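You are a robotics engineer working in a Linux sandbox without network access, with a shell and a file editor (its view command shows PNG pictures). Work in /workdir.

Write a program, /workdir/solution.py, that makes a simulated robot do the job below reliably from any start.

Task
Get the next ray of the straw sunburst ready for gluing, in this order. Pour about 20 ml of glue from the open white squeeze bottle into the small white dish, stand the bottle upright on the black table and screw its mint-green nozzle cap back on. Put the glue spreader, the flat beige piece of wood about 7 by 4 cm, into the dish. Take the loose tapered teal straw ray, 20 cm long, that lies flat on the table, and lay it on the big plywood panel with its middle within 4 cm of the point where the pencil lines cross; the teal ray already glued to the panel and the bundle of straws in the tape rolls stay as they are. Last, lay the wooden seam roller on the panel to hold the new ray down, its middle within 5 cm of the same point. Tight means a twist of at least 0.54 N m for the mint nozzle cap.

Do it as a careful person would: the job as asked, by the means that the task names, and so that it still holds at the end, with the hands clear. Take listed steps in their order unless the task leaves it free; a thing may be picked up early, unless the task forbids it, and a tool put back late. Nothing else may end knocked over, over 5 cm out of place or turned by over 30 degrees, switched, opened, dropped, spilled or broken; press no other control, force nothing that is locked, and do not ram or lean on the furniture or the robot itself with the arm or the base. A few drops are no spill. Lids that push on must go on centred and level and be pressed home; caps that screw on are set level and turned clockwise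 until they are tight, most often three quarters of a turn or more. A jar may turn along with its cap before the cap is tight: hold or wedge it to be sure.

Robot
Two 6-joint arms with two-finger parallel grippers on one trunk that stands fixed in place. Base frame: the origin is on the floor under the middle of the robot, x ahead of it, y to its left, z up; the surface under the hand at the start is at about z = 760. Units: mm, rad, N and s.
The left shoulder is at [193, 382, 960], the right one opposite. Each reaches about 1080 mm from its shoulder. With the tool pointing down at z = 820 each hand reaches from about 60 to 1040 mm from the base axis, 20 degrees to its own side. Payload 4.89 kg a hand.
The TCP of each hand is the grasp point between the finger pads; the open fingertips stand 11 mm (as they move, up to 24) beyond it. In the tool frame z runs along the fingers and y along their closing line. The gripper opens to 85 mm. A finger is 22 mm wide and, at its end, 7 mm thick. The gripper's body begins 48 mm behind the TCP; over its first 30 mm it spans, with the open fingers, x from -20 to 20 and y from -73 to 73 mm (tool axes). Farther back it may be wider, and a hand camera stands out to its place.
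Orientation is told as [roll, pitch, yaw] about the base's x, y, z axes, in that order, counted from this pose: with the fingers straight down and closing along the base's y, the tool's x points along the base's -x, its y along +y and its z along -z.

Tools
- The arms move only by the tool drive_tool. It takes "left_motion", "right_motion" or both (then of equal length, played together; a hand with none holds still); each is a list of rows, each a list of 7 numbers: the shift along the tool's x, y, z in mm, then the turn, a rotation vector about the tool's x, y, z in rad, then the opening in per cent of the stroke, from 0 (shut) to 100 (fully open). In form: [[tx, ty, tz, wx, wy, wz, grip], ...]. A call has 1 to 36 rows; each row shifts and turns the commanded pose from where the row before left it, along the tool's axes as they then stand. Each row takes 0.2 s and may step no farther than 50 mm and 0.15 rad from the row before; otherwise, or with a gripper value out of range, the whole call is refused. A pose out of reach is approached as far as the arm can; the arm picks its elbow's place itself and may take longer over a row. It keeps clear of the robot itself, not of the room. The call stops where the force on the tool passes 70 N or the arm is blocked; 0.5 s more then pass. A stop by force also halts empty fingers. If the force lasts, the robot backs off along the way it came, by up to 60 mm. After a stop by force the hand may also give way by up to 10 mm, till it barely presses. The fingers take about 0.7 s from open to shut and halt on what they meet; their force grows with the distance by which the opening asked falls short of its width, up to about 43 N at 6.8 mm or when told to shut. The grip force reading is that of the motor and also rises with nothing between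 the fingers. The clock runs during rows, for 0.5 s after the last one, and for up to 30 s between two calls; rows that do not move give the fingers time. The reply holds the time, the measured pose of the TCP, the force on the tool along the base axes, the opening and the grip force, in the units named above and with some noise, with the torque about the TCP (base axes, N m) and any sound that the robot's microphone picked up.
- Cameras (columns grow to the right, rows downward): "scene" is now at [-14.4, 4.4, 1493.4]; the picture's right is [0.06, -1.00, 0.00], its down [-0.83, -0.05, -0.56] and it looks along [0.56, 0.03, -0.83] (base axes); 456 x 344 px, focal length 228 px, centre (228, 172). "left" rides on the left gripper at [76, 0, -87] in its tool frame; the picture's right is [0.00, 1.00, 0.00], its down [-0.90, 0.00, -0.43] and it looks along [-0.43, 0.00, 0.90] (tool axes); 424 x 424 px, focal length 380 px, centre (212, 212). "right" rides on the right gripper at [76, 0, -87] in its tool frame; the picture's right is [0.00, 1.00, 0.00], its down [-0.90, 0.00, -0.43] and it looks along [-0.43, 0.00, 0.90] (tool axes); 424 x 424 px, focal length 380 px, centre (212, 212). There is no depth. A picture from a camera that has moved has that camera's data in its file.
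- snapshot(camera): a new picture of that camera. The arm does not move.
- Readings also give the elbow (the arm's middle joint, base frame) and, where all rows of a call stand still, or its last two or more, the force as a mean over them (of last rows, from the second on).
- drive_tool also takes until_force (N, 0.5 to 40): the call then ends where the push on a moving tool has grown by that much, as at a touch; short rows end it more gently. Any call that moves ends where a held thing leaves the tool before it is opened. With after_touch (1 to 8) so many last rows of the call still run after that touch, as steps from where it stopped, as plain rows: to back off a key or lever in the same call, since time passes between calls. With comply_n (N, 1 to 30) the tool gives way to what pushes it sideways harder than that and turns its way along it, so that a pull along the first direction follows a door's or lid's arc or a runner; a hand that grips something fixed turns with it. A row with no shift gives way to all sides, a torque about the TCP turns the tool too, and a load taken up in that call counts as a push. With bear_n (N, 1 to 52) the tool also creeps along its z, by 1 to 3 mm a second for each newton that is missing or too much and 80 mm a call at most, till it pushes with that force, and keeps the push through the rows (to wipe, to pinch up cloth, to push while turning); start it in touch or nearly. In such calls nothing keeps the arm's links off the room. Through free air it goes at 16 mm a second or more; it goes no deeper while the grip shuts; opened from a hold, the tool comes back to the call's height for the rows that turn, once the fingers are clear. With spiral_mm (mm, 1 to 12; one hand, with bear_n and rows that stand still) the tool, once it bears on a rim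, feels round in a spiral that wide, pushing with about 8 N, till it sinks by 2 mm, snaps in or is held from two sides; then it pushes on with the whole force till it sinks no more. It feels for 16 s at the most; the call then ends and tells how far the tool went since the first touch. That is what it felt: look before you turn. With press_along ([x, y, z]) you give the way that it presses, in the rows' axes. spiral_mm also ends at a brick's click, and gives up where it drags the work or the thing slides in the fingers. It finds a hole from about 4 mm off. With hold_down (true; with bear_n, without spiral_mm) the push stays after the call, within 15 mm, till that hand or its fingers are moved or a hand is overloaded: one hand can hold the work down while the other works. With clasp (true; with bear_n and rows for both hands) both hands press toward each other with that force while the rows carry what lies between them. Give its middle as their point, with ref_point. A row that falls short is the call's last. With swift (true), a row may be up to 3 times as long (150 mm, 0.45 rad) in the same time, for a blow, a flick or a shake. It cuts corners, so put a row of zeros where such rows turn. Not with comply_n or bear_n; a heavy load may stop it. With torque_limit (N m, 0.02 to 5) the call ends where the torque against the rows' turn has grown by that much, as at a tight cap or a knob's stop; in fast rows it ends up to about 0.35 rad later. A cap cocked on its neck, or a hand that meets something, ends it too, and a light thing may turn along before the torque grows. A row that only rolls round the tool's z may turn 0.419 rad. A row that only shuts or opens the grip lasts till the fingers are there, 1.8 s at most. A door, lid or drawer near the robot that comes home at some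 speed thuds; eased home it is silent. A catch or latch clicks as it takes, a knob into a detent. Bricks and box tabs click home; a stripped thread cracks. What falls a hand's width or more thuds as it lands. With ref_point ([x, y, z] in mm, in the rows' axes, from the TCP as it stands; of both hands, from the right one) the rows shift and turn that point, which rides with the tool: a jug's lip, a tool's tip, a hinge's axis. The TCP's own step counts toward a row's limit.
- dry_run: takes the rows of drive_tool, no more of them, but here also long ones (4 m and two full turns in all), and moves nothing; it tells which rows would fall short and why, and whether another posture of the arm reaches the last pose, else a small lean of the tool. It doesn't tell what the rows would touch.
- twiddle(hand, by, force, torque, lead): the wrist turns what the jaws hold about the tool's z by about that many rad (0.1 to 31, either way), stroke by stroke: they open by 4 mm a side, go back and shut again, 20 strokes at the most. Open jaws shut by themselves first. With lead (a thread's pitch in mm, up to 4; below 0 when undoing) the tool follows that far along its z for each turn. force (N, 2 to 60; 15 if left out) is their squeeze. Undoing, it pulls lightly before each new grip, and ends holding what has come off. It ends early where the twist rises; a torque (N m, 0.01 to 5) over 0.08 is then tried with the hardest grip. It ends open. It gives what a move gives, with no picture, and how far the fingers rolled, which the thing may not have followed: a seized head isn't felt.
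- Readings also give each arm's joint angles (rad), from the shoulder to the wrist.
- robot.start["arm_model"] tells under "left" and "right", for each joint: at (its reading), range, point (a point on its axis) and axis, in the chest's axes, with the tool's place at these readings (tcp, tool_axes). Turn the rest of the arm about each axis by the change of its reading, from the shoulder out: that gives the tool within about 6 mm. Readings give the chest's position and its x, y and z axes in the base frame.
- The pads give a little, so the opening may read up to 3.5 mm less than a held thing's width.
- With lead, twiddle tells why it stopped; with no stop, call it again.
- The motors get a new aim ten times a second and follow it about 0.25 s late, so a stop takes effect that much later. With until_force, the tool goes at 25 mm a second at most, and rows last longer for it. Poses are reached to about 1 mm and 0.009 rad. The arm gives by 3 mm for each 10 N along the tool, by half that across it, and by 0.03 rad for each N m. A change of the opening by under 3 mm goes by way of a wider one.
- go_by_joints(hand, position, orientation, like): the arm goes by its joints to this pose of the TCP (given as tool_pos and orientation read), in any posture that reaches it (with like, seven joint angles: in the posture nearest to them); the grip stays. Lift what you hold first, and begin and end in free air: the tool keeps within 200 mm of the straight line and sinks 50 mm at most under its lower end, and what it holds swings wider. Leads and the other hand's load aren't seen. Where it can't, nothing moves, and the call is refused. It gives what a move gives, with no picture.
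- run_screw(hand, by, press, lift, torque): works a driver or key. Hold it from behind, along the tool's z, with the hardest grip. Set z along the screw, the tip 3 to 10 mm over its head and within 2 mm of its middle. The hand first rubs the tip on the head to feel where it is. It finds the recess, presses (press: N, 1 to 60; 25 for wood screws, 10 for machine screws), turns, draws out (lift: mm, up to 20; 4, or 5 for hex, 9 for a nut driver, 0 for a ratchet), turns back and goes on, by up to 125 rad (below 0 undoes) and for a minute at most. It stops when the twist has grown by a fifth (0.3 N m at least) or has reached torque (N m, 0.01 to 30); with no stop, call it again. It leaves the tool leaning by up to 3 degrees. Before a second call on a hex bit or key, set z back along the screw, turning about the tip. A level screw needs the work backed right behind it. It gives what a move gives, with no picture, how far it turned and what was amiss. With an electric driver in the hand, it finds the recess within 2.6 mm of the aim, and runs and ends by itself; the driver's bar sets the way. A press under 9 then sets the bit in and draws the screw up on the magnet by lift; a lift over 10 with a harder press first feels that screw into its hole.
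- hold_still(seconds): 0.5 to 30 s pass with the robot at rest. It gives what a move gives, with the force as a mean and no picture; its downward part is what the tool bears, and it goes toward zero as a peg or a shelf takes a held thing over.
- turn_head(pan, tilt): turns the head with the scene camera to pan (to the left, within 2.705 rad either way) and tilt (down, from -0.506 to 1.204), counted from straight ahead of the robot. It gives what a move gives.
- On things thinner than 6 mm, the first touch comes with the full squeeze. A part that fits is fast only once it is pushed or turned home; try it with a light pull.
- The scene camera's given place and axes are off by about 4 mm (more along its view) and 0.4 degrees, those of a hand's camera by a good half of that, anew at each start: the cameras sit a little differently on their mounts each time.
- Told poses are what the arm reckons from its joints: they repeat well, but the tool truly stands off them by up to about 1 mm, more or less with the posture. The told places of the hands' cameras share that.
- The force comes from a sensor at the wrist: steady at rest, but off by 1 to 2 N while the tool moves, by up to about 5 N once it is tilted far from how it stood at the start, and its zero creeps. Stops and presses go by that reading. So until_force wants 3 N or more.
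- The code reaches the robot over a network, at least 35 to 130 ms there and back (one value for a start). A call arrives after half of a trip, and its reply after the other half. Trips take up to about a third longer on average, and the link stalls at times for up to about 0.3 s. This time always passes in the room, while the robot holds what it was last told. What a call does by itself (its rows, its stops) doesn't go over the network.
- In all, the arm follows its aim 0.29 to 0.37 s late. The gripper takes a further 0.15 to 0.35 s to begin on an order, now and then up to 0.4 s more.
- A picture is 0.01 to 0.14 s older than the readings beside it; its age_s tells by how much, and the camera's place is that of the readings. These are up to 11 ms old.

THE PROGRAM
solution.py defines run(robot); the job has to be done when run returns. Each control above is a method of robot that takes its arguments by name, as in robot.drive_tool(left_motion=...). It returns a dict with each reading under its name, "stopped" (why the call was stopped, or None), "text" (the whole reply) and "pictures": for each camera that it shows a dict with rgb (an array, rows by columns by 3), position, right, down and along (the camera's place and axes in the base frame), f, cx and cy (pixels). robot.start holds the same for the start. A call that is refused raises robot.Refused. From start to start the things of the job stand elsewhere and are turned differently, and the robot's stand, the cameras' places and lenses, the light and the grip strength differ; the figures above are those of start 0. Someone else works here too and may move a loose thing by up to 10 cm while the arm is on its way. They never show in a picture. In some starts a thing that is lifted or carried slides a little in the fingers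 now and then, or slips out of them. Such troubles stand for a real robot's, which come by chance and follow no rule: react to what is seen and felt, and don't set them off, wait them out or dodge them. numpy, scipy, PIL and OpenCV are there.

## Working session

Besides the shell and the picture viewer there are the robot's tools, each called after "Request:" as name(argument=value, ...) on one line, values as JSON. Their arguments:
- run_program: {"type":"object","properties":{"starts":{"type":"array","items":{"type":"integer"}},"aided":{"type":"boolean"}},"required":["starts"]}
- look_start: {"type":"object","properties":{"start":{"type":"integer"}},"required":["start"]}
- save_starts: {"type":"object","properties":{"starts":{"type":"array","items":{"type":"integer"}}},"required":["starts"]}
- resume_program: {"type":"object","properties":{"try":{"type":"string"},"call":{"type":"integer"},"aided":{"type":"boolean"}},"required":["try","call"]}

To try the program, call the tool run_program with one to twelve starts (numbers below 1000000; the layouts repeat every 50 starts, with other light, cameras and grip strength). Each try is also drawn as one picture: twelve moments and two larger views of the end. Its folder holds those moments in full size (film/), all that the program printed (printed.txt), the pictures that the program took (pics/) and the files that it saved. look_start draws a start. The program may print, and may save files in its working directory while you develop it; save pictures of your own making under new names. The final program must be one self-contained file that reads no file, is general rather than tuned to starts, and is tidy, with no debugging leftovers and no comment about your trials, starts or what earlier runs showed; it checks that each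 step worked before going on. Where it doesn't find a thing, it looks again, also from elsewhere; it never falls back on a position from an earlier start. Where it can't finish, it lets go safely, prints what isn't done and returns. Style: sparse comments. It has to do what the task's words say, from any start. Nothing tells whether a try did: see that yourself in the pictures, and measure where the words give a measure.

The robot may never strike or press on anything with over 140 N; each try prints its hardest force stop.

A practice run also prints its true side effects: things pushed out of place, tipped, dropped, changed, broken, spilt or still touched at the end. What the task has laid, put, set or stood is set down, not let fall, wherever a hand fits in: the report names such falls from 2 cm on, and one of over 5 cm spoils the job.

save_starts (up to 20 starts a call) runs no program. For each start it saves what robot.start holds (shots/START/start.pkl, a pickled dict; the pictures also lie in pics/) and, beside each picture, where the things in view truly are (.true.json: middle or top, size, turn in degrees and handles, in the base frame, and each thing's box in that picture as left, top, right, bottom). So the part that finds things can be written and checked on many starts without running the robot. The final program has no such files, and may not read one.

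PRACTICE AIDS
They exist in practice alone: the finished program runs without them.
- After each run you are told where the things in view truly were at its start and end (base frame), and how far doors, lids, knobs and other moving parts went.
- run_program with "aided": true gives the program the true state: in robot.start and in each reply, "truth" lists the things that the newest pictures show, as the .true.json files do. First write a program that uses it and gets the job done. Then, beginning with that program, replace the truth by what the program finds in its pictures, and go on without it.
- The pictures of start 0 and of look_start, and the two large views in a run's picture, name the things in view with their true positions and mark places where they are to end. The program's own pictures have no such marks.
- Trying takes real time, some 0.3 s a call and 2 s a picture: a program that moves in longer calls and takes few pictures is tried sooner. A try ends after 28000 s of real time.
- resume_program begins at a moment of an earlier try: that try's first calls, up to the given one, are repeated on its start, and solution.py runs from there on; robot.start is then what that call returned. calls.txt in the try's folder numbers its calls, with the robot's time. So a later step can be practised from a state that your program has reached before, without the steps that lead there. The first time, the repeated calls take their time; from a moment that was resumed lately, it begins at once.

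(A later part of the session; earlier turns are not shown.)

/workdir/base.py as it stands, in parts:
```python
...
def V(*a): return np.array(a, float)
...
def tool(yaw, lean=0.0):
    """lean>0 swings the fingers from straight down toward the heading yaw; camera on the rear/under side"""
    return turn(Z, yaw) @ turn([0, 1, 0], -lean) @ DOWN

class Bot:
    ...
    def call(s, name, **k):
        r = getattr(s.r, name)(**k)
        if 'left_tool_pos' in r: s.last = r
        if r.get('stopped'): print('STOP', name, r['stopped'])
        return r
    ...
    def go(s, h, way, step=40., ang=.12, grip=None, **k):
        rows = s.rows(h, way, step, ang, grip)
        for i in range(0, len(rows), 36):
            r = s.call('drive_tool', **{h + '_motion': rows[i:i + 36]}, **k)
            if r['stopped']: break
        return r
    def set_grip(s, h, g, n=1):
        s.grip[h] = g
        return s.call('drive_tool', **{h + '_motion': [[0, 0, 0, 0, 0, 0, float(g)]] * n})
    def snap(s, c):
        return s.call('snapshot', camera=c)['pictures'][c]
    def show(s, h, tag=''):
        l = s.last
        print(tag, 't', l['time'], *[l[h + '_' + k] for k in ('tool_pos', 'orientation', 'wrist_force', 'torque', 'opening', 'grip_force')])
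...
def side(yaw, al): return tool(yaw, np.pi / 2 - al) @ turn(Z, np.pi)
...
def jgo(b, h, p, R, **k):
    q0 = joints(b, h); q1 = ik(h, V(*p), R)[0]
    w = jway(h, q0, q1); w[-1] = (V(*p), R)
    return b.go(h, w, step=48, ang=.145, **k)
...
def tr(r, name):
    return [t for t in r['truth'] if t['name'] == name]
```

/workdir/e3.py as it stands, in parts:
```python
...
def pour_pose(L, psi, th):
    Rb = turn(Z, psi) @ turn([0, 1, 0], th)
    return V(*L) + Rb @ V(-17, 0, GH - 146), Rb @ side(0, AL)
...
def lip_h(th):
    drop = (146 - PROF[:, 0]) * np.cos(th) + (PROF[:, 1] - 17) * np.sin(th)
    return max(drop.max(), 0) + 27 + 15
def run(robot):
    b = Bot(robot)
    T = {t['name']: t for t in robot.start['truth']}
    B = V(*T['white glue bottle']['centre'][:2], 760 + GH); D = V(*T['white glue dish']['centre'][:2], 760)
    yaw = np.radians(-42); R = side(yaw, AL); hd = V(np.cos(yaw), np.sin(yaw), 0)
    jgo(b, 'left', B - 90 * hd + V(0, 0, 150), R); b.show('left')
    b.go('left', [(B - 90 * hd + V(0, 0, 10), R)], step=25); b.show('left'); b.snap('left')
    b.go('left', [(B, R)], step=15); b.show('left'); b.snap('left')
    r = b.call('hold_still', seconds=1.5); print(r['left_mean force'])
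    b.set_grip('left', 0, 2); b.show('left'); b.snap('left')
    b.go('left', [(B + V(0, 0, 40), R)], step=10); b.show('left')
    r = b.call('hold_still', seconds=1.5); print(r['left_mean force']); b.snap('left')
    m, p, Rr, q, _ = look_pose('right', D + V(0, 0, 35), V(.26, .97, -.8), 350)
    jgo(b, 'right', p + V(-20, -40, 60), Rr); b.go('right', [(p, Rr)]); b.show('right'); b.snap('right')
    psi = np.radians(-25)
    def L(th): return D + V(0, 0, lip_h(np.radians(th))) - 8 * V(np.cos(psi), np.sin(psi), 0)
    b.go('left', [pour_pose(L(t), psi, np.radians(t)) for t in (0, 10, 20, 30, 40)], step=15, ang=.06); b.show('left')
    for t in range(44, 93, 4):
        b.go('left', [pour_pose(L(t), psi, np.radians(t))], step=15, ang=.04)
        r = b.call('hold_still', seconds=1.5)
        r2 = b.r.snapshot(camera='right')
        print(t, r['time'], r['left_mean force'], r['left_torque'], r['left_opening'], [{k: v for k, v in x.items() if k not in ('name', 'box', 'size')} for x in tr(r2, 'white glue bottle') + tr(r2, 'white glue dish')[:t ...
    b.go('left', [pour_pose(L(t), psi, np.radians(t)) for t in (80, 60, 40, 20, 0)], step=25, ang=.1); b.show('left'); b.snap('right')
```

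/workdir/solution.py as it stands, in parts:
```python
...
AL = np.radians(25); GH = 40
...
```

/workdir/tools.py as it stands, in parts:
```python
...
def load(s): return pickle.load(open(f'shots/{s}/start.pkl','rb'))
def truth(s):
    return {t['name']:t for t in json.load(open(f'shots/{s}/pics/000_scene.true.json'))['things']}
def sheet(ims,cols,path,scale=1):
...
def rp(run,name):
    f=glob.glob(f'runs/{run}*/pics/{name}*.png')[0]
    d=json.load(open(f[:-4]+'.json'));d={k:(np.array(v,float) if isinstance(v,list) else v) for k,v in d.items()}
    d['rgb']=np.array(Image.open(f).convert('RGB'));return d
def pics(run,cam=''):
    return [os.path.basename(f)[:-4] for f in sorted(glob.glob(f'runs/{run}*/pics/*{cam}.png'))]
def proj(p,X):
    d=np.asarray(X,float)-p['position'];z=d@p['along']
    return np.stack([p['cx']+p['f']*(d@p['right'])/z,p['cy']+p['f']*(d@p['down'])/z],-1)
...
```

View /workdir/tmp/a.png

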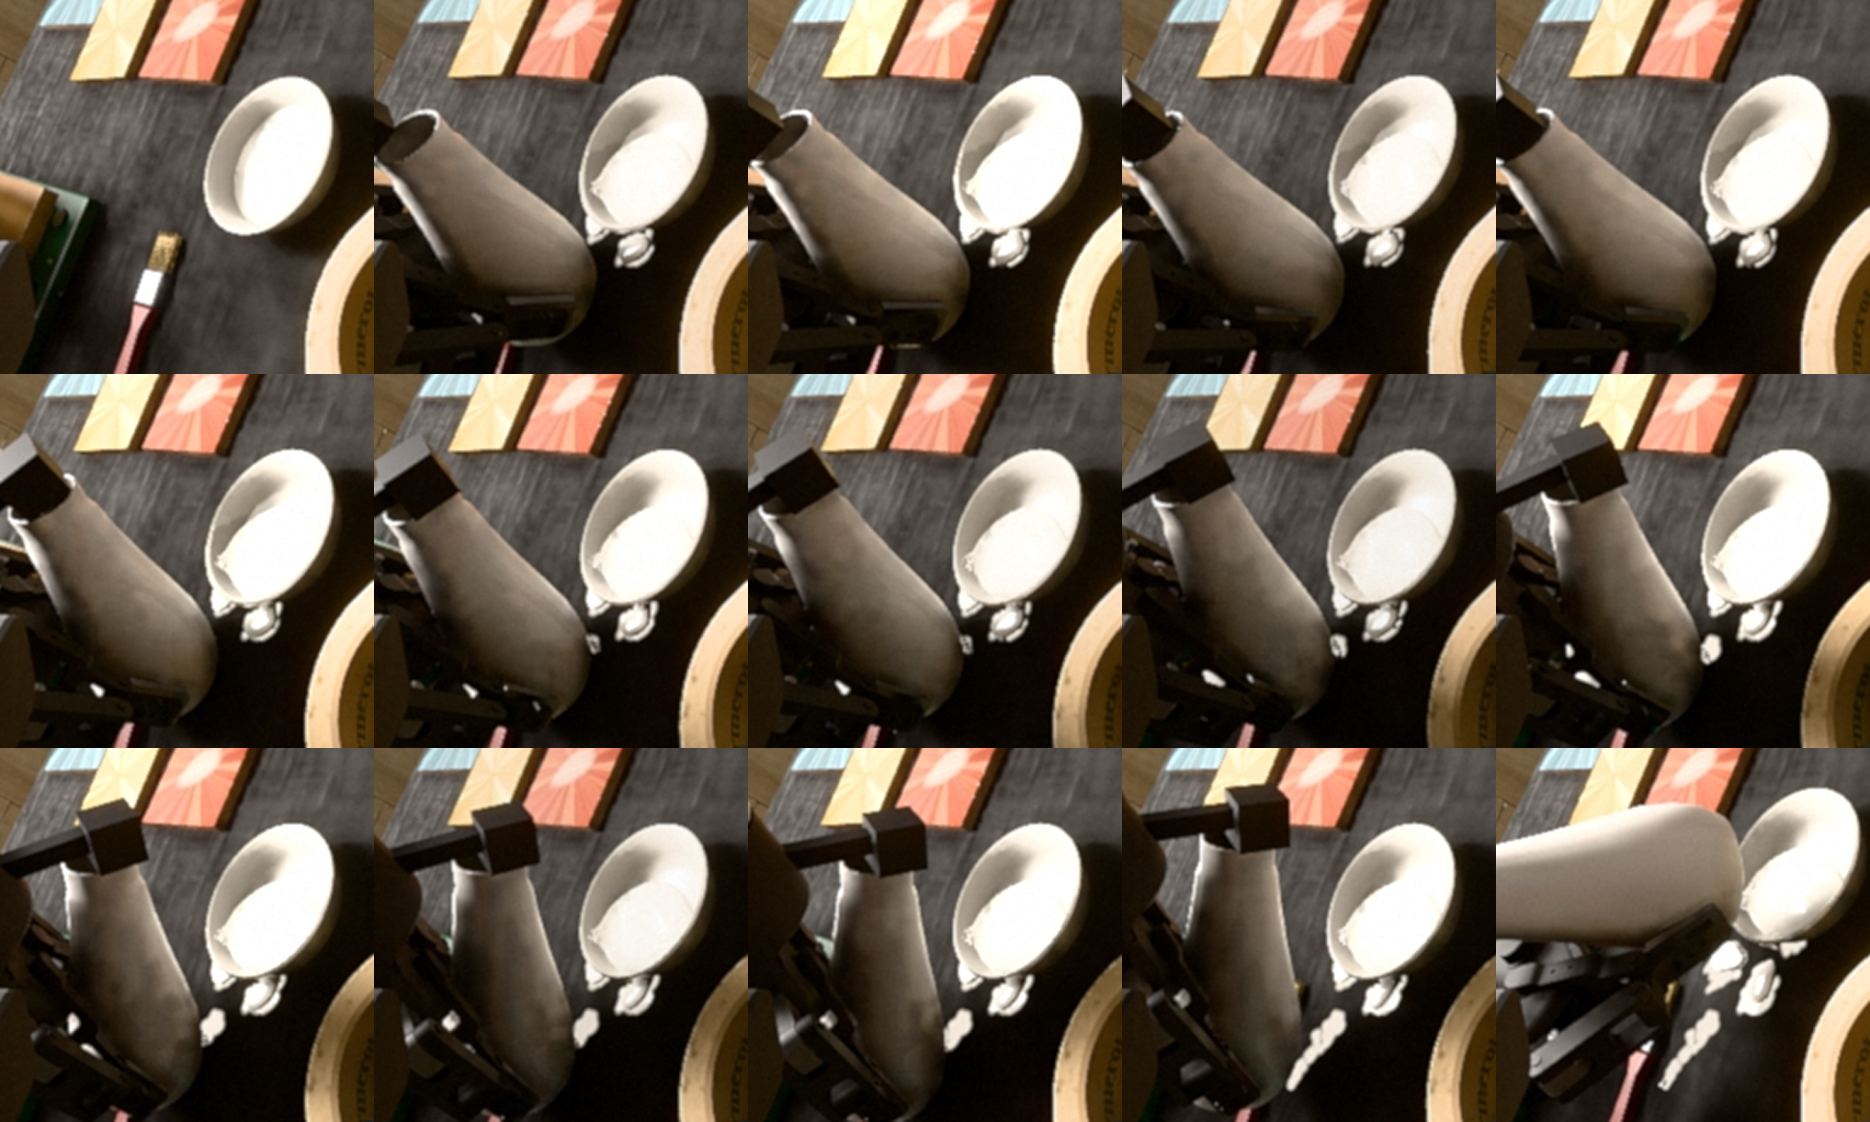

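```bash
cd /workdir
cat >> tools.py <<'E'
def rect(p,c,z,half,res):
    g=np.arange(-half,half,res)+res/2
    X,Y=np.meshgrid(c[0]-g,c[1]-g,indexing='ij')
    uv=proj(p,np.stack([X,Y,0*X+z],-1)).astype(np.float32)-.5
    return cv2.remap(p['rgb'],uv[...,0],uv[...,1],cv2.INTER_CUBIC)
def stretch(im,lo=120):
    return np.clip((im.astype(float)-lo)*255/(255-lo),0,255).astype(np.uint8)
E
python3 -c "
from tools import *
ims=[]
for s in range(50):
    p=load(s)['pictures']['left'];c=truth(s)['white glue dish']['centre']
    u,v=proj(p,c)
    if 40<u<384 and 40<v<384:
        im=rect(p,c,780,62,.62);cv2.putText(im,str(s),(2,14),0,.5,(255,255,0));ims.append(im)
print(len(ims))
sheet(ims,9,'tmp/a.png')
sheet([stretch(rect(rp('004',n),(720,650),770,60,.2),150) for n in ('017','020','002')],3,'tmp/b.png')
"
```

```text
44
```

View /workdir/tmp/a.png

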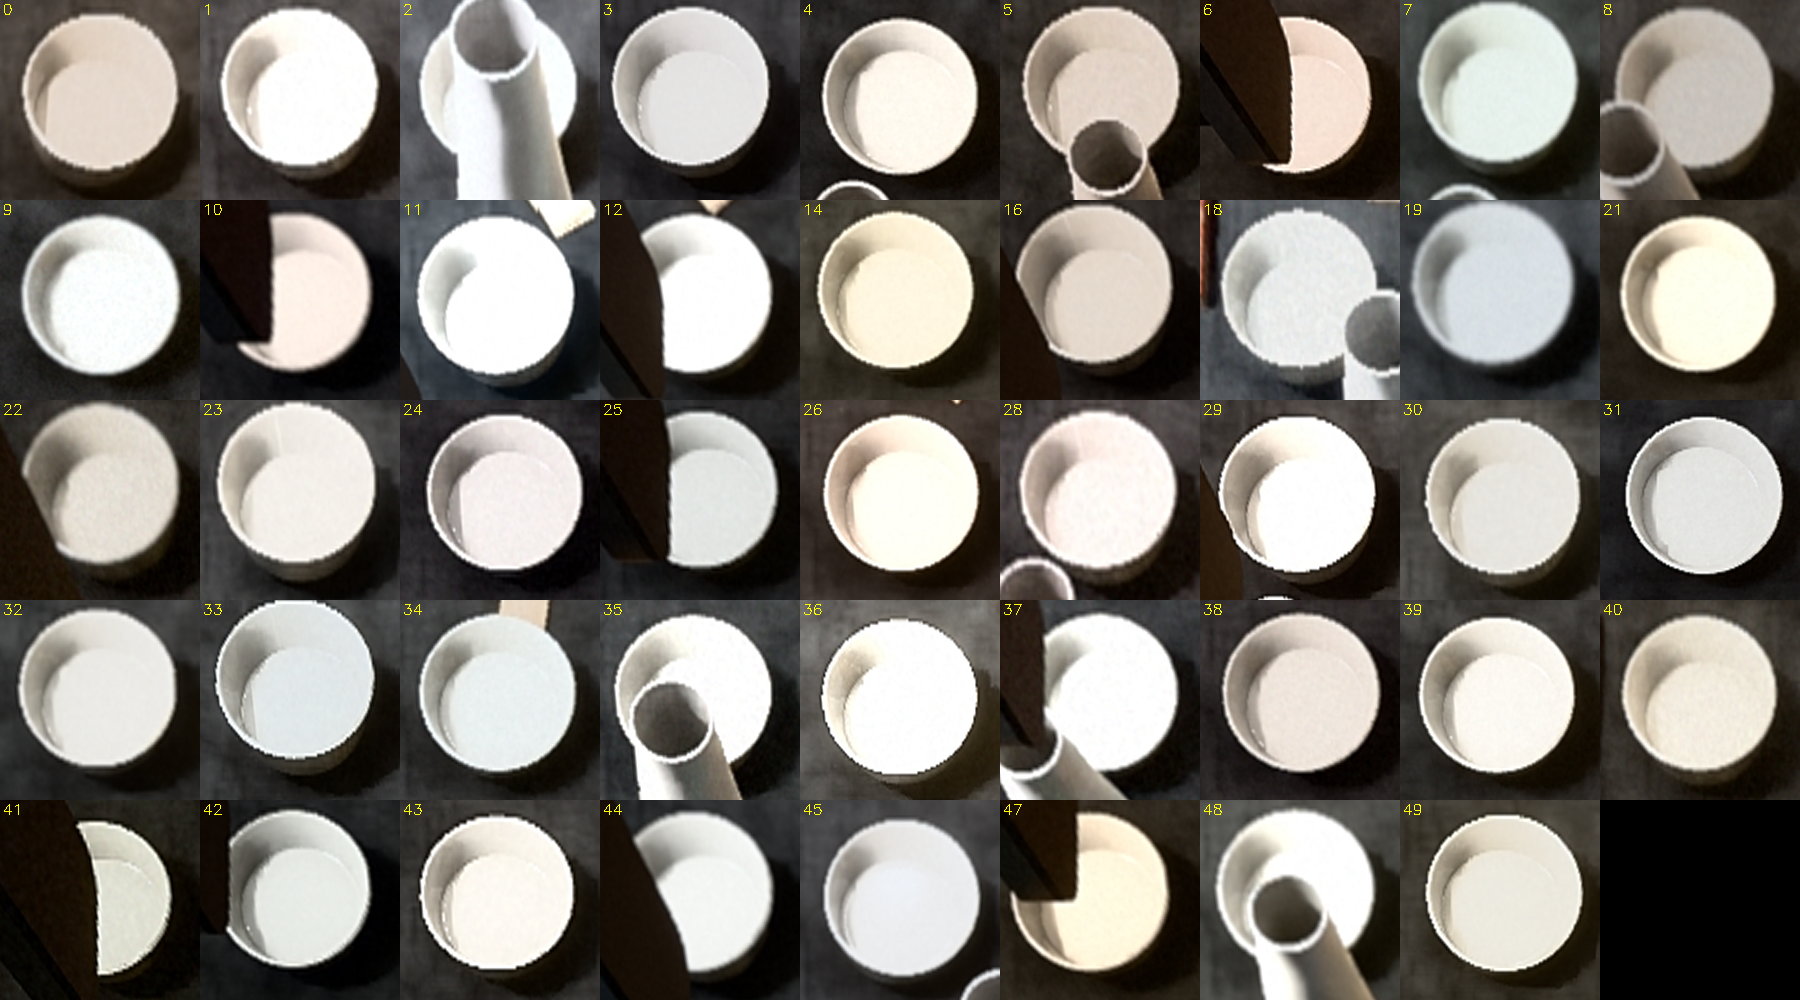

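View /workdir/tmp/b.png

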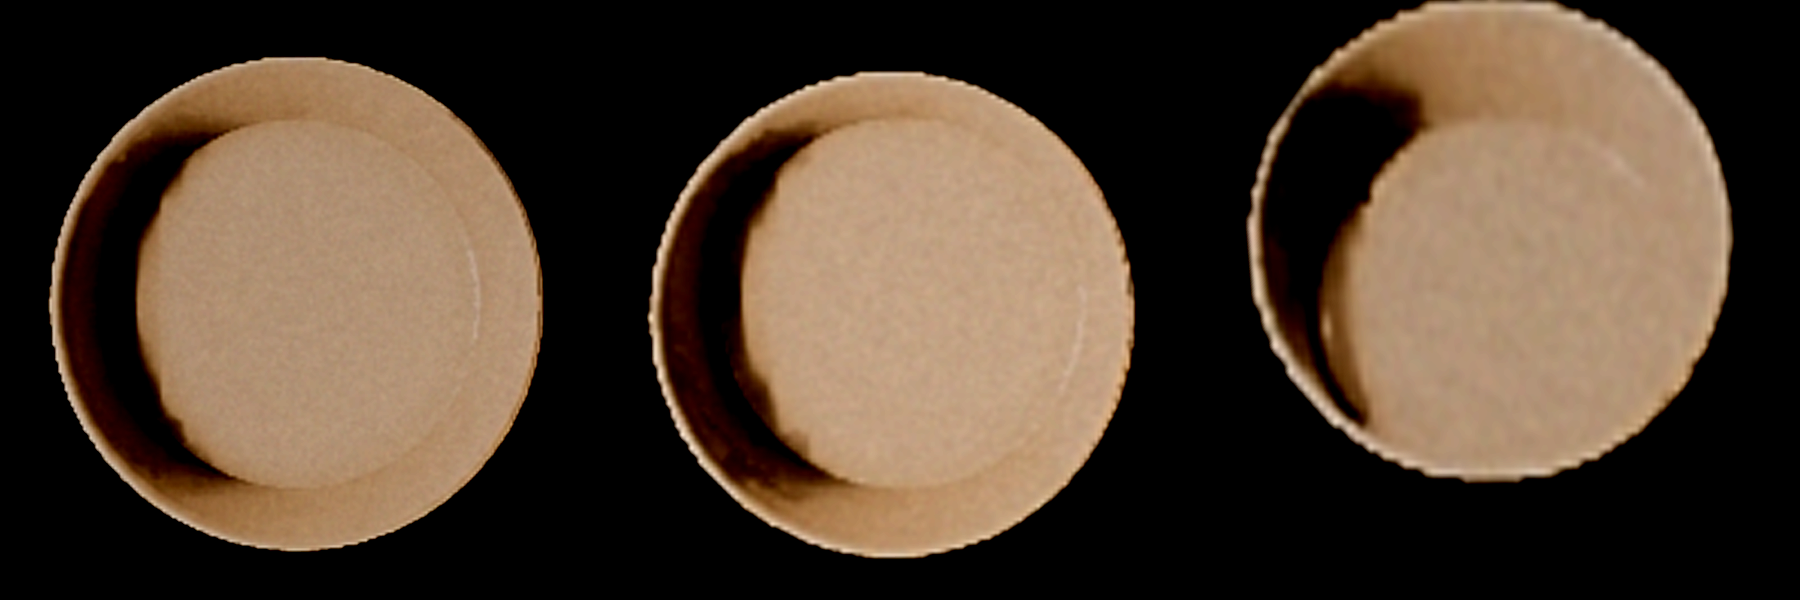

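```bash
cd /workdir; cat > t.py <<'E'
from tools import *
from scipy.ndimage import map_coordinates,gaussian_filter1d
from scipy.optimize import least_squares
def samp(p,X):
    uv=proj(p,X);g=p['rgb'].astype(float).mean(2)
    return map_coordinates(g,[uv[...,1]-.5,uv[...,0]-.5],order=1,mode='nearest')
def edge(p,c,z,r0,r1,ph,sign):
    r=np.arange(r0,r1,.1)
    X=np.stack([c[0]+np.outer(np.cos(ph),r),c[1]+np.outer(np.sin(ph),r),np.full((len(ph),len(r)),z)],-1)
    g=gaussian_filter1d(gaussian_filter1d(samp(p,X),4,axis=1,order=1),1,axis=0)*sign
    k=g.argmax(1);return X[np.arange(len(ph)),k],g.max(1),r[k]
def circ(P):
    f=lambda a:np.hypot(P[:,0]-a[0],P[:,1]-a[1])-a[2]
    return least_squares(f,[720,650,45],loss='soft_l1',f_scale=.3).x
ph=np.radians(np.arange(0,360,3))
for run,n in (('004','017'),('004','020'),('004','002'),('007','019'),('007','066')):
    p=rp(run,n)
    P,g,r=edge(p,(720,650),787,40,53,ph,-1);a=circ(P);print(run,n,p['position'],'rim',a.round(2))
    if n=='017':print(np.hypot(P[::4,0]-a[0],P[::4,1]-a[1]).round(1))
    ph2=np.radians(np.r_[np.arange(-10,50,4),np.arange(130,200,4)] if run=='004' and n!='002' else np.arange(10,56,4))
    for z in (767,769,771,773):
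        P,g,r=edge(p,a,z,32,42,ph2,-1);print('  ',z,np.median(r).round(2),r.round(1)[::2])
E
python3 t.py; grep -n . runs/007_start0/calls.txt | sed -n 44,57p | cut -d: -f2
```

```text
004 017 [ 719.   650.7 1000.9] rim [719.22 650.63  46.06]
[46.  46.1 46.1 46.2 46.2 46.2 46.1 46.  46.  46.  46.1 46.1 46.1 46.
 46.  46.1 46.1 46.1 46.  46.1 46.1 46.1 46.  46.  46.  46.  46.1 46.1
 46.1 46. ]
   767 37.2 [37.2 37.2 37.2 37.3 37.2 37.1 37.1 36.9 37.  37.  37.1 37.2 37.2 37.3
 37.3 37.4 37.1]
   769 36.9 [36.8 36.9 36.9 36.9 36.9 36.8 36.7 36.6 36.7 36.7 36.8 36.9 36.9 37.
 37.  37.1 36.8]
   771 36.6 [36.5 36.6 36.6 36.6 36.6 36.5 36.4 36.3 36.4 36.4 36.5 36.6 36.6 36.7
 36.7 36.8 36.5]
   773 36.3 [36.2 36.3 36.3 36.3 36.3 36.2 36.1 36.  36.  36.1 36.1 36.3 36.3 36.3
 36.3 36.4 36.2]
004 020 [ 767.6  611.4 1110.8] rim [719.62 649.49  46.52]
   767 37.8 [36.6 36.4 36.5 36.7 36.9 36.8 36.8 36.9 37.8 37.8 37.9 38.  38.  38.
 37.9 38.  37.9]
   769 37.2 [36.7 36.5 36.6 36.7 36.8 36.7 36.7 36.7 37.2 37.3 37.4 37.4 37.5 37.5
 37.4 37.5 37.4]
   771 36.7 [36.8 36.6 36.6 36.6 36.7 36.6 36.5 36.5 36.7 36.7 36.8 36.9 36.9 36.9
 36.9 37.  37. ]
   773 36.4 [36.8 36.6 36.7 36.6 36.6 36.5 36.4 36.1 36.1 36.1 36.2 36.3 36.4 36.4
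 36.4 36.5 36.5]
004 002 [ 374.5  600.3 1188. ] rim [717.61 649.79  47.07]
   767 40.75 [41.1 41.2 41.1 40.6 39.7 37. ]
   769 38.9 [39.6 39.8 39.5 38.8 37.4 36.2]
   771 37.45 [37.7 37.9 37.8 37.4 36.8 34.3]
   773 35.9 [35.9 36.2 36.4 35.9 35.4 33.9]
007 019 [ 648.8  385.6 1014.9] rim [716.22 652.64  47.3 ]
   767 40.9 [39.1 40.2 40.8 41.  41.  41. ]
   769 39.2 [38.7 38.8 39.2 39.2 39.3 39.1]
   771 37.15 [37.  37.5 37.4 37.3 37.  36.9]
   773 35.25 [36.  35.7 35.3 35.2 34.9 34.4]
007 066 [ 649.   385.5 1014.5] rim [717.09 652.62  46.68]
   767 38.1 [38.  37.8 37.9 38.2 38.6 39.4]
   769 36.55 [36.2 36.4 36.6 36.5 36.5 37.3]
   771 34.7 [35.1 34.8 34.5 34.3 34.6 35.1]
   773 32.9 [33.4 33.1 32.9 32.7 32.8 32.9]
44 65.8 s drive_tool
45 67.9 s hold_still
46 68.0 s snapshot
47 69.1 s drive_tool
48 71.2 s hold_still
49 71.4 s snapshot
50 72.5 s drive_tool
51 74.6 s hold_still
52 74.7 s snapshot
53 75.8 s drive_tool
54 77.9 s hold_still
55 78.0 s snapshot
56 82.7 s drive_tool
57 82.8 s snapshot
```

```bash
cd /workdir; python3 -c "
from tools import *
ims=[]
for n in ('063','066','069'):
    p=rp('007',n);im=p['rgb'][160:280,165:275]
    ims.append(cv2.resize(stretch(im,110),None,fx=5.5,fy=5.5,interpolation=cv2.INTER_CUBIC))
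sheet(ims,3,'tmp/a.png')
"
```

```text
(no output)
```

View /workdir/tmp/a.png

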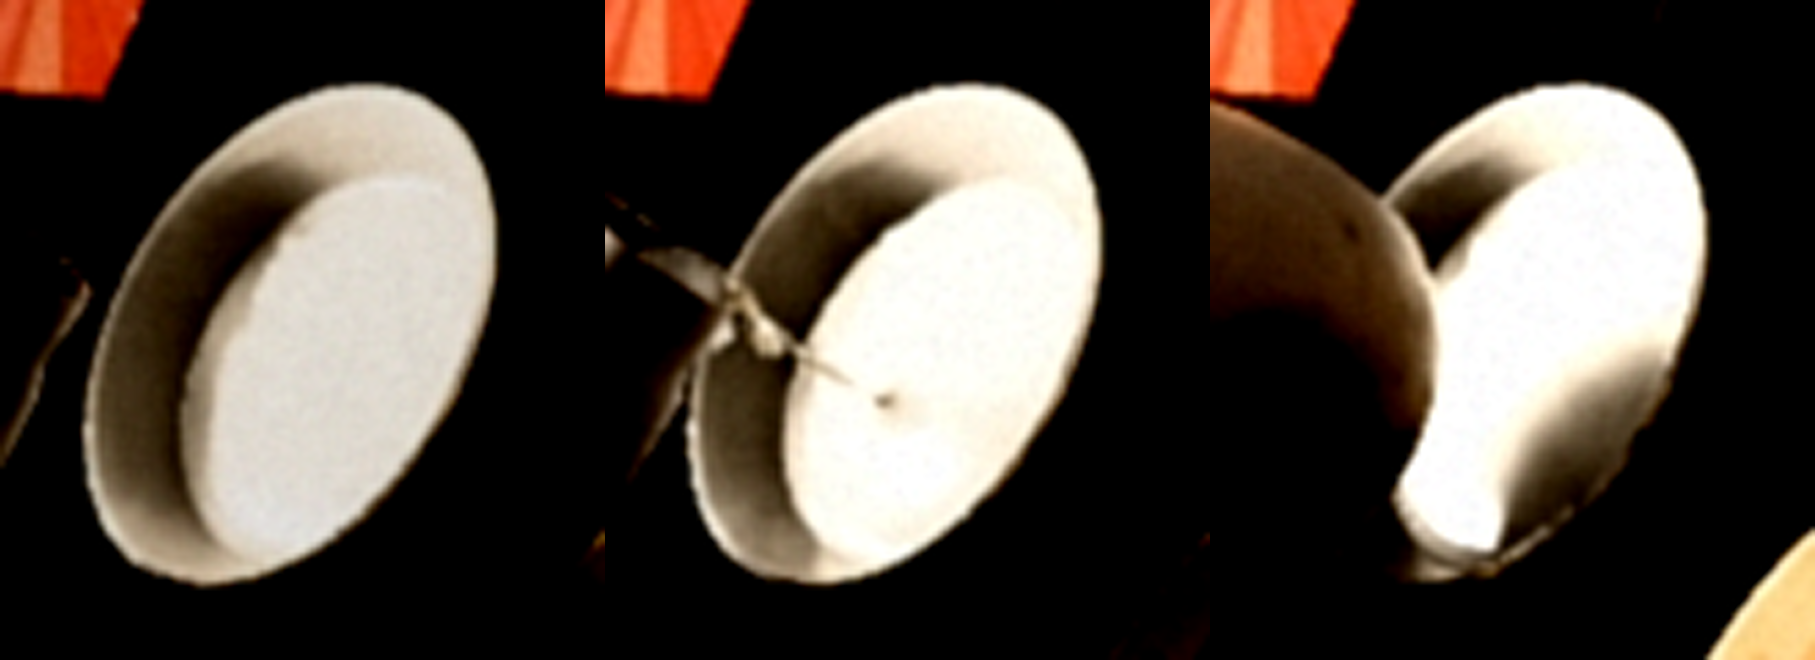

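```bash
cd /workdir; python3 - <<'E'
s=open('e3.py').read()
head=s[:s.index('def run(robot):')]
open('pour0.py','w').write(head)
open('e4.py','w').write('''
def run(robot):
    b = Bot(robot); b.grip['left'] = 0
    D = V(720, 650, 760); psi = np.radians(-25)
    def L(th): return D + V(0, 0, lip_h(np.radians(th))) - 8 * V(np.cos(psi), np.sin(psi), 0)
    for i in range(12):
        r = b.call('hold_still', seconds=.5 if i < 6 else 2); b.snap('right'); print(r['time'], r['left_mean force'])
    b.go('left', [pour_pose(L(t), psi, np.radians(t)) for t in (85, 78)], step=25, ang=.13); b.show('left'); b.snap('right')
    for i in range(7):
        r = b.call('hold_still', seconds=.5 if i < 3 else 4); b.snap('right'); print(r['time'], r['left_mean force'])
''')
E
cat kin.py base.py pour0.py e4.py > solution.py
```

```text
(no output)
```

Request:
resume_program(try="007_start0", call=55)

```text
start 0: the program ran to its end; ended at 126 s after 40 calls; force stops 0; side effects: glue bottle tipped; glue bottle is still touched; picture: runs/008_start0/film.png
truly, at the start (base frame, mm): white glue bottle middle [491.0, 637.0, 833.0], turned 23.0 degrees; white glue dish middle [720.0, 650.0, 774.0], turned 90.0 degrees; black work table top [760.0, 250.0, 760.0], turned 90.0 degrees; veneer glue spreader middle [835.0, 563.0, 762.0], turned 73.0 degrees; cut teal ray middle [600.0, -80.0, 760.0], its own corners [[700.0, -84.0, 760.0], [500.0, -71.0, 760.0], [500.0, -80.0, 760.0], [700.0, -85.0, 760.0]], 100% lying open; pencilled plywood panel middle [699.0, 249.0, 765.0], turned 135.0 degrees; wooden seam roller middle [780.0, 59.0, 773.0], turned 135.0 degrees; veneer slip middle [584.0, 34.0, 760.0], turned 92.0 degrees; press platen middle [585.0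, 985.0, 858.0], slid to 0.0 (shut 0.0, open 58.0); seam roller wheel middle [738.0, 8.0, 775.0], turned to -1.4 degrees (shut 0.0, open 360.0); small hammer middle [604.0, -205.0, 771.0], turned 28.0 degrees
truly, at the end (base frame, mm): white glue bottle middle [645.0, 684.0, 848.0], turned 59.0 degrees; white glue dish middle [720.0, 650.0, 774.0], turned 90.0 degrees; veneer glue spreader middle [835.0, 563.0, 762.0], turned 73.0 degrees; pencilled plywood panel middle [699.0, 249.0, 765.0], turned 135.0 degrees; wooden seam roller middle [780.0, 59.0, 773.0], turned 135.0 degrees; red glue brush middle [570.0, 725.0, 764.0], turned 6.0 degrees; masking tape roll middle [656.0, 490.0, 814.0], turned -70.0 degrees; straw sliver middle [654.0, 489.0, 787.0], its own corners [[674.0, 456.0, 760.0], [632.0, 518.0, 817.0], [635.0, 520.0, 817.0], [677.0, 458.0, 760.0]], 100% lying open; masking tape roll middle [656.0, 489.0, 778.0], turned 160.0 degrees; white straightedge middle [672.0, 380.0, 773.0], turned 90.0 degrees; mint nozzle cap middle [510.0, 470.0, 786.0], turned 90.0 degrees; rust straw coaster middle [825.0, 800.0, 765.0], turned 88.0 degrees; press platen middle [585.0, 985.0, 858.0], slid to 0.0 (shut 0.0, open 58.0); golden straw coaster middle [825.0, 930.0, 765.0], turned 92.0 degrees; sponge middle [940.0, 600.0, 776.0]; plywood coaster blank middle [960.0, 720.0, 764.0], turned 93.0 degrees
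truly, parts that move: press platen slides from 0 (shut) to 58 (open) mm: 0 at the start, 0 to 0 on the way, 0 at the end; seam roller wheel turns from 0 (shut) to 360 (open) degrees: -1.4 at the start, -1.4 to -1.4 on the way, -1.4 at the end
79.1 [-0.22, 0.68, -1.39]
80.4 [-0.31, 0.64, -1.37]
81.6 [-0.41, 0.51, -1.28]
82.8 [-0.39, 0.51, -1.22]
84.0 [-0.34, 0.55, -1.27]
85.2 [-0.35, 0.53, -1.26]
87.9 [-0.33, 0.5, -1.31]
90.6 [-0.25, 0.55, -1.26]
93.3 [-0.16, 0.53, -1.3]
96.0 [-0.12, 0.51, -1.36]
98.7 [-0.04, 0.46, -1.37]
101.4 [-0.02, 0.59, -1.3]
 t 102.7 [615.3, 698.5, 840.1] [0.003, -0.225, 2.698] [0.3, 0.6, -1.1] [-0.08, 0.05, 0.03] 70.4 42.0
104.0 [0.07, 0.44, -1.37]
105.2 [0.16, 0.49, -1.23]
106.4 [0.3, 0.55, -1.14]
111.1 [0.27, 0.63, -1.32]
115.8 [0.15, 0.6, -1.55]
120.5 [0.12, 0.67, -1.51]
125.2 [0.07, 0.81, -1.31]
```

```bash
cd /workdir
python3 -c "
from tools import *
n=pics('008','right');print(n)
ims=[cv2.resize(stretch(rp('008',k)['rgb'][160:280,150:275],90),None,fx=2.5,fy=2.5,interpolation=cv2.INTER_CUBIC) for k in n[-21:]]
sheet(ims,6,'tmp/a.png')
"
```

```text
['067_right', '069_right', '072_right', '074_right', '076_right', '078_right', '080_right', '083_right', '085_right', '088_right', '090_right', '093_right', '095_right', '097_right', '100_right', '102_right', '104_right', '107_right', '109_right', '112_right', '114_right']
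```

View /workdir/tmp/a.png

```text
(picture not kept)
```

```bash
cd /workdir; cat > t.py <<'E'
from tools import *
from scipy.ndimage import map_coordinates,gaussian_filter1d
from scipy.optimize import least_squares
def samp(p,X):
    uv=proj(p,X);g=p['rgb'].astype(float).mean(2)
    return map_coordinates(g,[uv[...,1]-.5,uv[...,0]-.5],order=1,mode='nearest')
def edge(p,c,z,r0,r1,ph,sign):
    r=np.arange(r0,r1,.1)
    X=np.stack([c[0]+np.outer(np.cos(ph),r),c[1]+np.outer(np.sin(ph),r),np.full((len(ph),len(r)),z)],-1)
    g=gaussian_filter1d(gaussian_filter1d(samp(p,X),4,axis=1,order=1),1,axis=0)*sign
    k=g.argmax(1);return X[np.arange(len(ph)),k],g.max(1),r[k]
def circ(P):
    f=lambda a:np.hypot(P[:,0]-a[0],P[:,1]-a[1])-a[2]
    return least_squares(f,[720,650,45],loss='soft_l1',f_scale=.3).x
ph=np.radians(np.arange(0,360,3))
p=rp('007','019');c=circ(edge(p,(717,652),786.5,42,53,ph,-1)[0]);print(c)
zs=np.arange(764,790,.1);phs=np.radians(np.arange(-10,170,1.))
ims=[]
for run,n in [('007',n) for n in ('019','059','063')]+[('008',n) for n in pics('008','right')]:
    p=rp(run,n);r=36.5+(zs-771.5)*.5
    X=np.stack([c[0]+np.outer(r,np.cos(phs)),c[1]+np.outer(r,np.sin(phs)),zs[:,None]+0*phs],-1)
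    g=samp(p,X);ims.append(stretch(g[::-1,::-1],110).repeat(1,1))
    o=[]
    for a,b in((25,45),(45,65),(90,110),(110,130)):
        m=g[:,a+10:b+10].mean(1);d=-gaussian_filter1d(m,4,order=1);d[zs>783]=0;k=d.argmax();o.append('%.1f(%2.0f)'%(zs[k],d[k]*10))
    print(run,n,*o)
sheet(ims,8,'tmp/a.png',1.3)
E
python3 t.py
```

```text
[716.36466751 653.19225955  47.413976  ]
007 019 771.4(33) 771.1(32) 771.7(33) 771.7(31)
007 059 771.3(37) 770.7(30) 771.4(31) 771.5(28)
007 063 771.3(31) 770.6(28) 771.5(30) 771.6(28)
008 067_right 770.3(44) 770.7(61) 771.7(45) 771.8(49)
008 069_right 772.2(27) 772.2(54) 772.7(31) 773.5(40)
008 072_right 773.5(28) 773.3(49) 773.8(30) 774.4(42)
008 074_right 774.9(21) 774.7(49) 774.2(40) 774.6(45)
008 076_right 775.4(24) 775.0(46) 775.3(27) 775.4(40)
008 078_right 775.8(24) 775.7(44) 775.6(35) 775.5(45)
008 080_right 775.8(24) 775.9(46) 775.7(35) 775.5(47)
008 083_right 776.9(22) 776.9(45) 776.6(41) 776.6(42)
008 085_right 777.9(18) 777.5(40) 777.9(33) 777.9(36)
008 088_right 778.1(18) 777.8(39) 778.1(43) 778.2(38)
008 090_right 778.3(16) 777.8(40) 778.1(44) 778.2(39)
008 093_right 778.2(18) 777.8(40) 778.1(45) 778.2(39)
008 095_right 778.2(18) 777.8(40) 778.1(44) 778.2(38)
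008 097_right 779.7(14) 779.4(38) 779.1(37) 779.0(28)
008 100_right 779.9( 8) 779.5(38) 779.4(33) 779.5(24)
008 102_right 778.5(15) 778.2(38) 778.4(37) 778.5(29)
008 104_right 778.3(17) 778.0(35) 778.3(36) 778.4(28)
008 107_right 778.4(16) 778.2(35) 778.3(36) 778.5(28)
008 109_right 778.7(13) 778.2(38) 778.4(39) 778.5(30)
008 112_right 778.7(15) 778.2(37) 778.3(38) 778.5(30)
008 114_right 778.4(16) 778.1(36) 778.3(36) 778.4(28)
```

View /workdir/tmp/a.png

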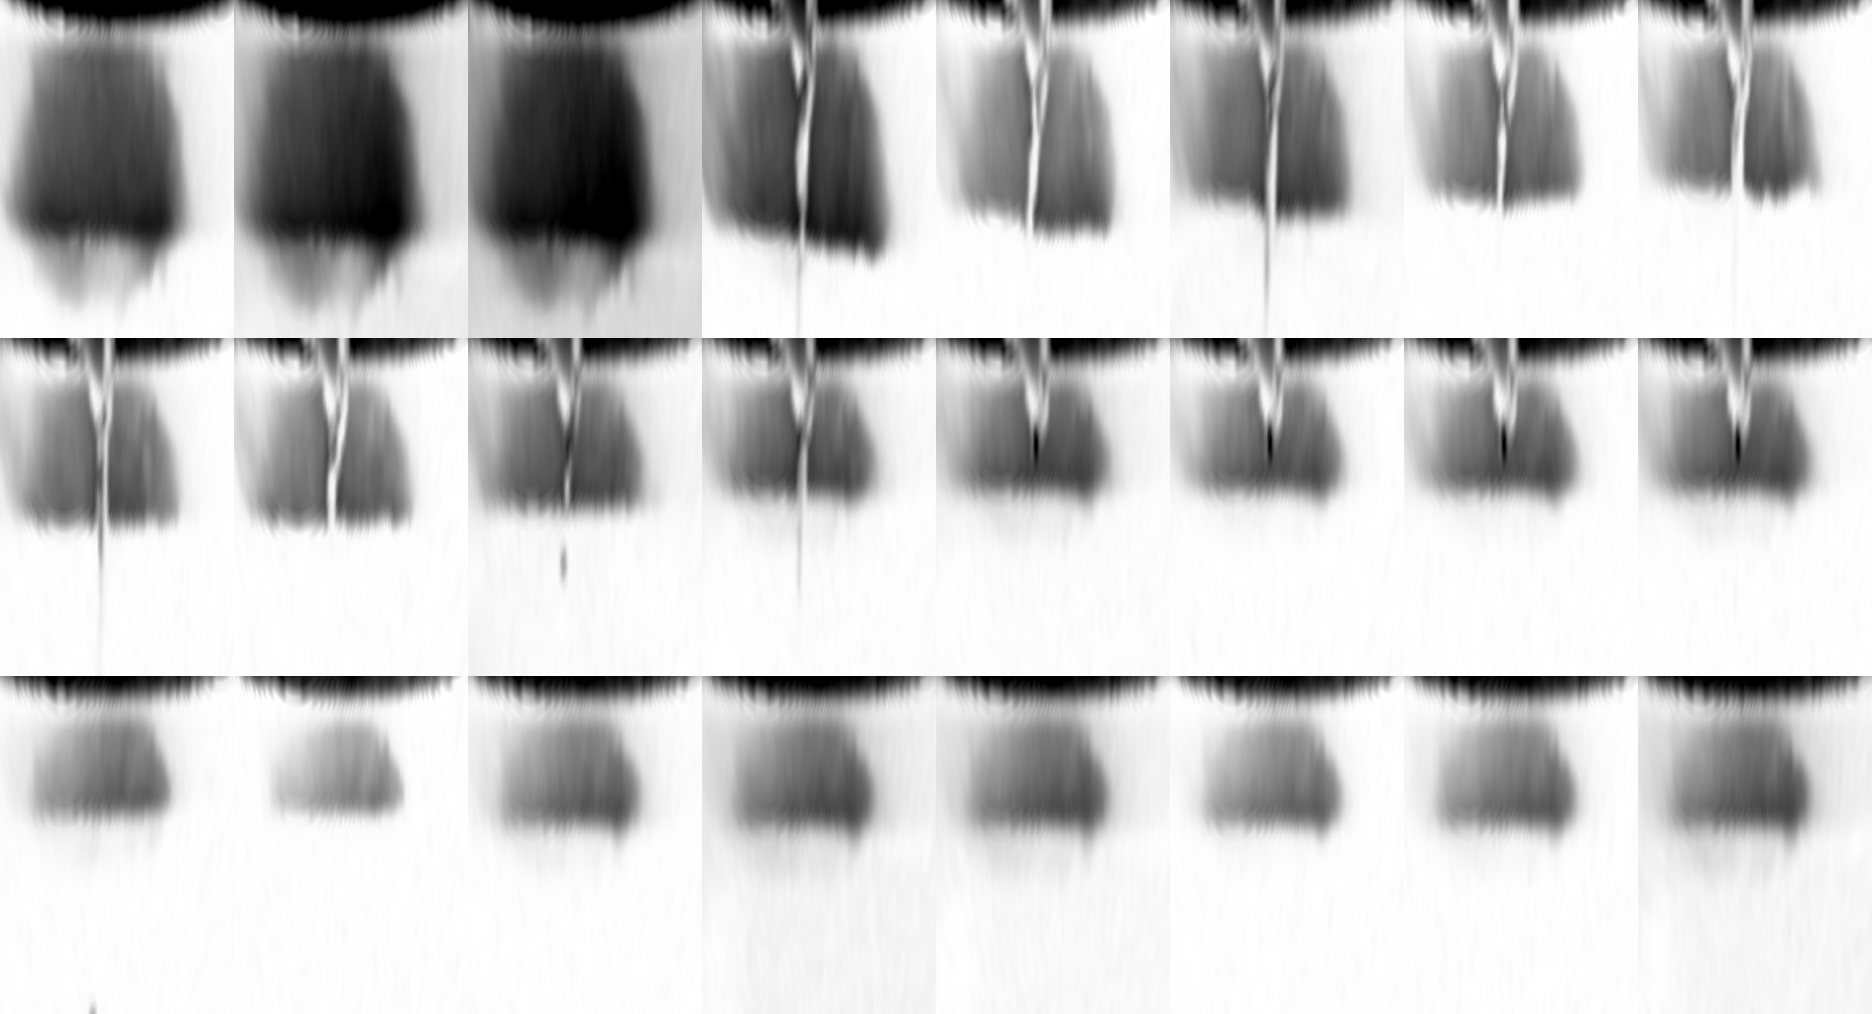

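```bash
cd /workdir; cp t.py level_proto.py
cat > e5.py <<'E'
def tt(b, cam, *names):
    r = b.r.snapshot(camera=cam)
    for n in names:
        print('   ', n, [{k: v for k, v in x.items() if k not in ('name', 'box', 'size', 'corners')} for x in tr(r, n)])
    return r
def run(robot):
    b = Bot(robot)
    B = V(491, 637, 800); S = V(515, 75, 800); C = V(510, 470, 760)
    yaw = np.radians(-42); R = side(yaw, AL); hd = V(np.cos(yaw), np.sin(yaw), 0)
    b.go('right', [((400, -250, 1050), tool(0))])
    jgo(b, 'left', B - 90 * hd + V(0, 0, 150), R)
    b.go('left', [(B - 90 * hd + V(0, 0, 10), R)], step=30)
    b.go('left', [(B, R)], step=15)
    b.set_grip('left', 0, 1)
    yaw = np.radians(-90); R2 = side(yaw, AL); hd = V(np.cos(yaw), np.sin(yaw), 0)
    b.go('left', [(B + V(0, 0, 100), R), (S + V(0, 0, 100), R2), (S + V(0, 0, 8), R2)], step=25); b.show('left')
    b.go('left', [(S - V(0, 0, 6), R2)], step=2, until_force=4); b.show('left')
    b.set_grip('left', 100, 1); b.show('left')
    b.go('left', [(S - 70 * hd + V(0, 0, 10), R2), (S - 100 * hd + V(0, 0, 200), R2)], step=25)
    r = tt(b, 'left', 'white glue bottle')
    S[:2] = tr(r, 'white glue bottle')[0]['centre'][:2]
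    jgo(b, 'left', S + V(0, 0, 190), tool(0)); b.snap('left')
    yaw = np.radians(35); R = tool(yaw, np.radians(55)); hd = V(np.cos(yaw), np.sin(yaw), 0); G = S - 6 * R[:, 2]
    b.go('left', [(C + V(0, 0, 250), tool(0))])
    jgo(b, 'right', G - 80 * hd + V(0, 0, 100), R); b.show('right')
    b.go('right', [(G - 80 * hd, R)], step=25); b.snap('right')
    b.go('right', [(G, R)], step=15); b.show('right')
    b.set_grip('right', 0, 1); b.show('right')
    b.go('left', [(S + V(0, 0, 210), tool(0)), (S + V(0, 0, 170), tool(0))]); r = tt(b, 'left', 'white glue bottle')
    S[:2] = tr(r, 'white glue bottle')[0]['centre'][:2]
    b.go('left', [(S + V(0, 0, 210), tool(0)), (C + V(0, 0, 250), tool(0)), (C + V(0, 0, 90), tool(0))], grip=75); b.snap('left')
    b.go('left', [(C + V(0, 0, 26), tool(0))], step=15); b.snap('left')
    b.set_grip('left', 0, 1); b.show('left'); b.snap('left')
    b.go('left', [(C + V(0, 0, 230), tool(0)), (S + V(0, 0, 190), tool(np.radians(100))), (S + V(0, 0, 145), tool(np.radians(100)))], step=30); b.show('left')
    tt(b, 'left', 'white glue bottle', 'mint nozzle cap'); b.snap('scene')
    r = b.go('left', [(S + V(0, 0, 110), tool(np.radians(100)))], step=2, until_force=5); b.show('left'); b.show('right'); print(b.last['left_joint angles'])
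    tt(b, 'left', 'white glue bottle', 'mint nozzle cap')
    for i in range(10):
        r = b.call('drive_tool', left_motion=[[0, 0, 0, 0, 0, .1, 0]] * 4, bear_n=6, torque_limit=.5); b.show('left'); print('      ', r['right_torque'], r['text'].split('time:')[0], [k for k in r if 'sound' in k or 'heard' in k])
        tt(b, 'left', 'white glue bottle', 'mint nozzle cap')
        if r['stopped']: break
E
cat kin.py base.py pour0.py e5.py > solution.py
```

```text
(no output)
```

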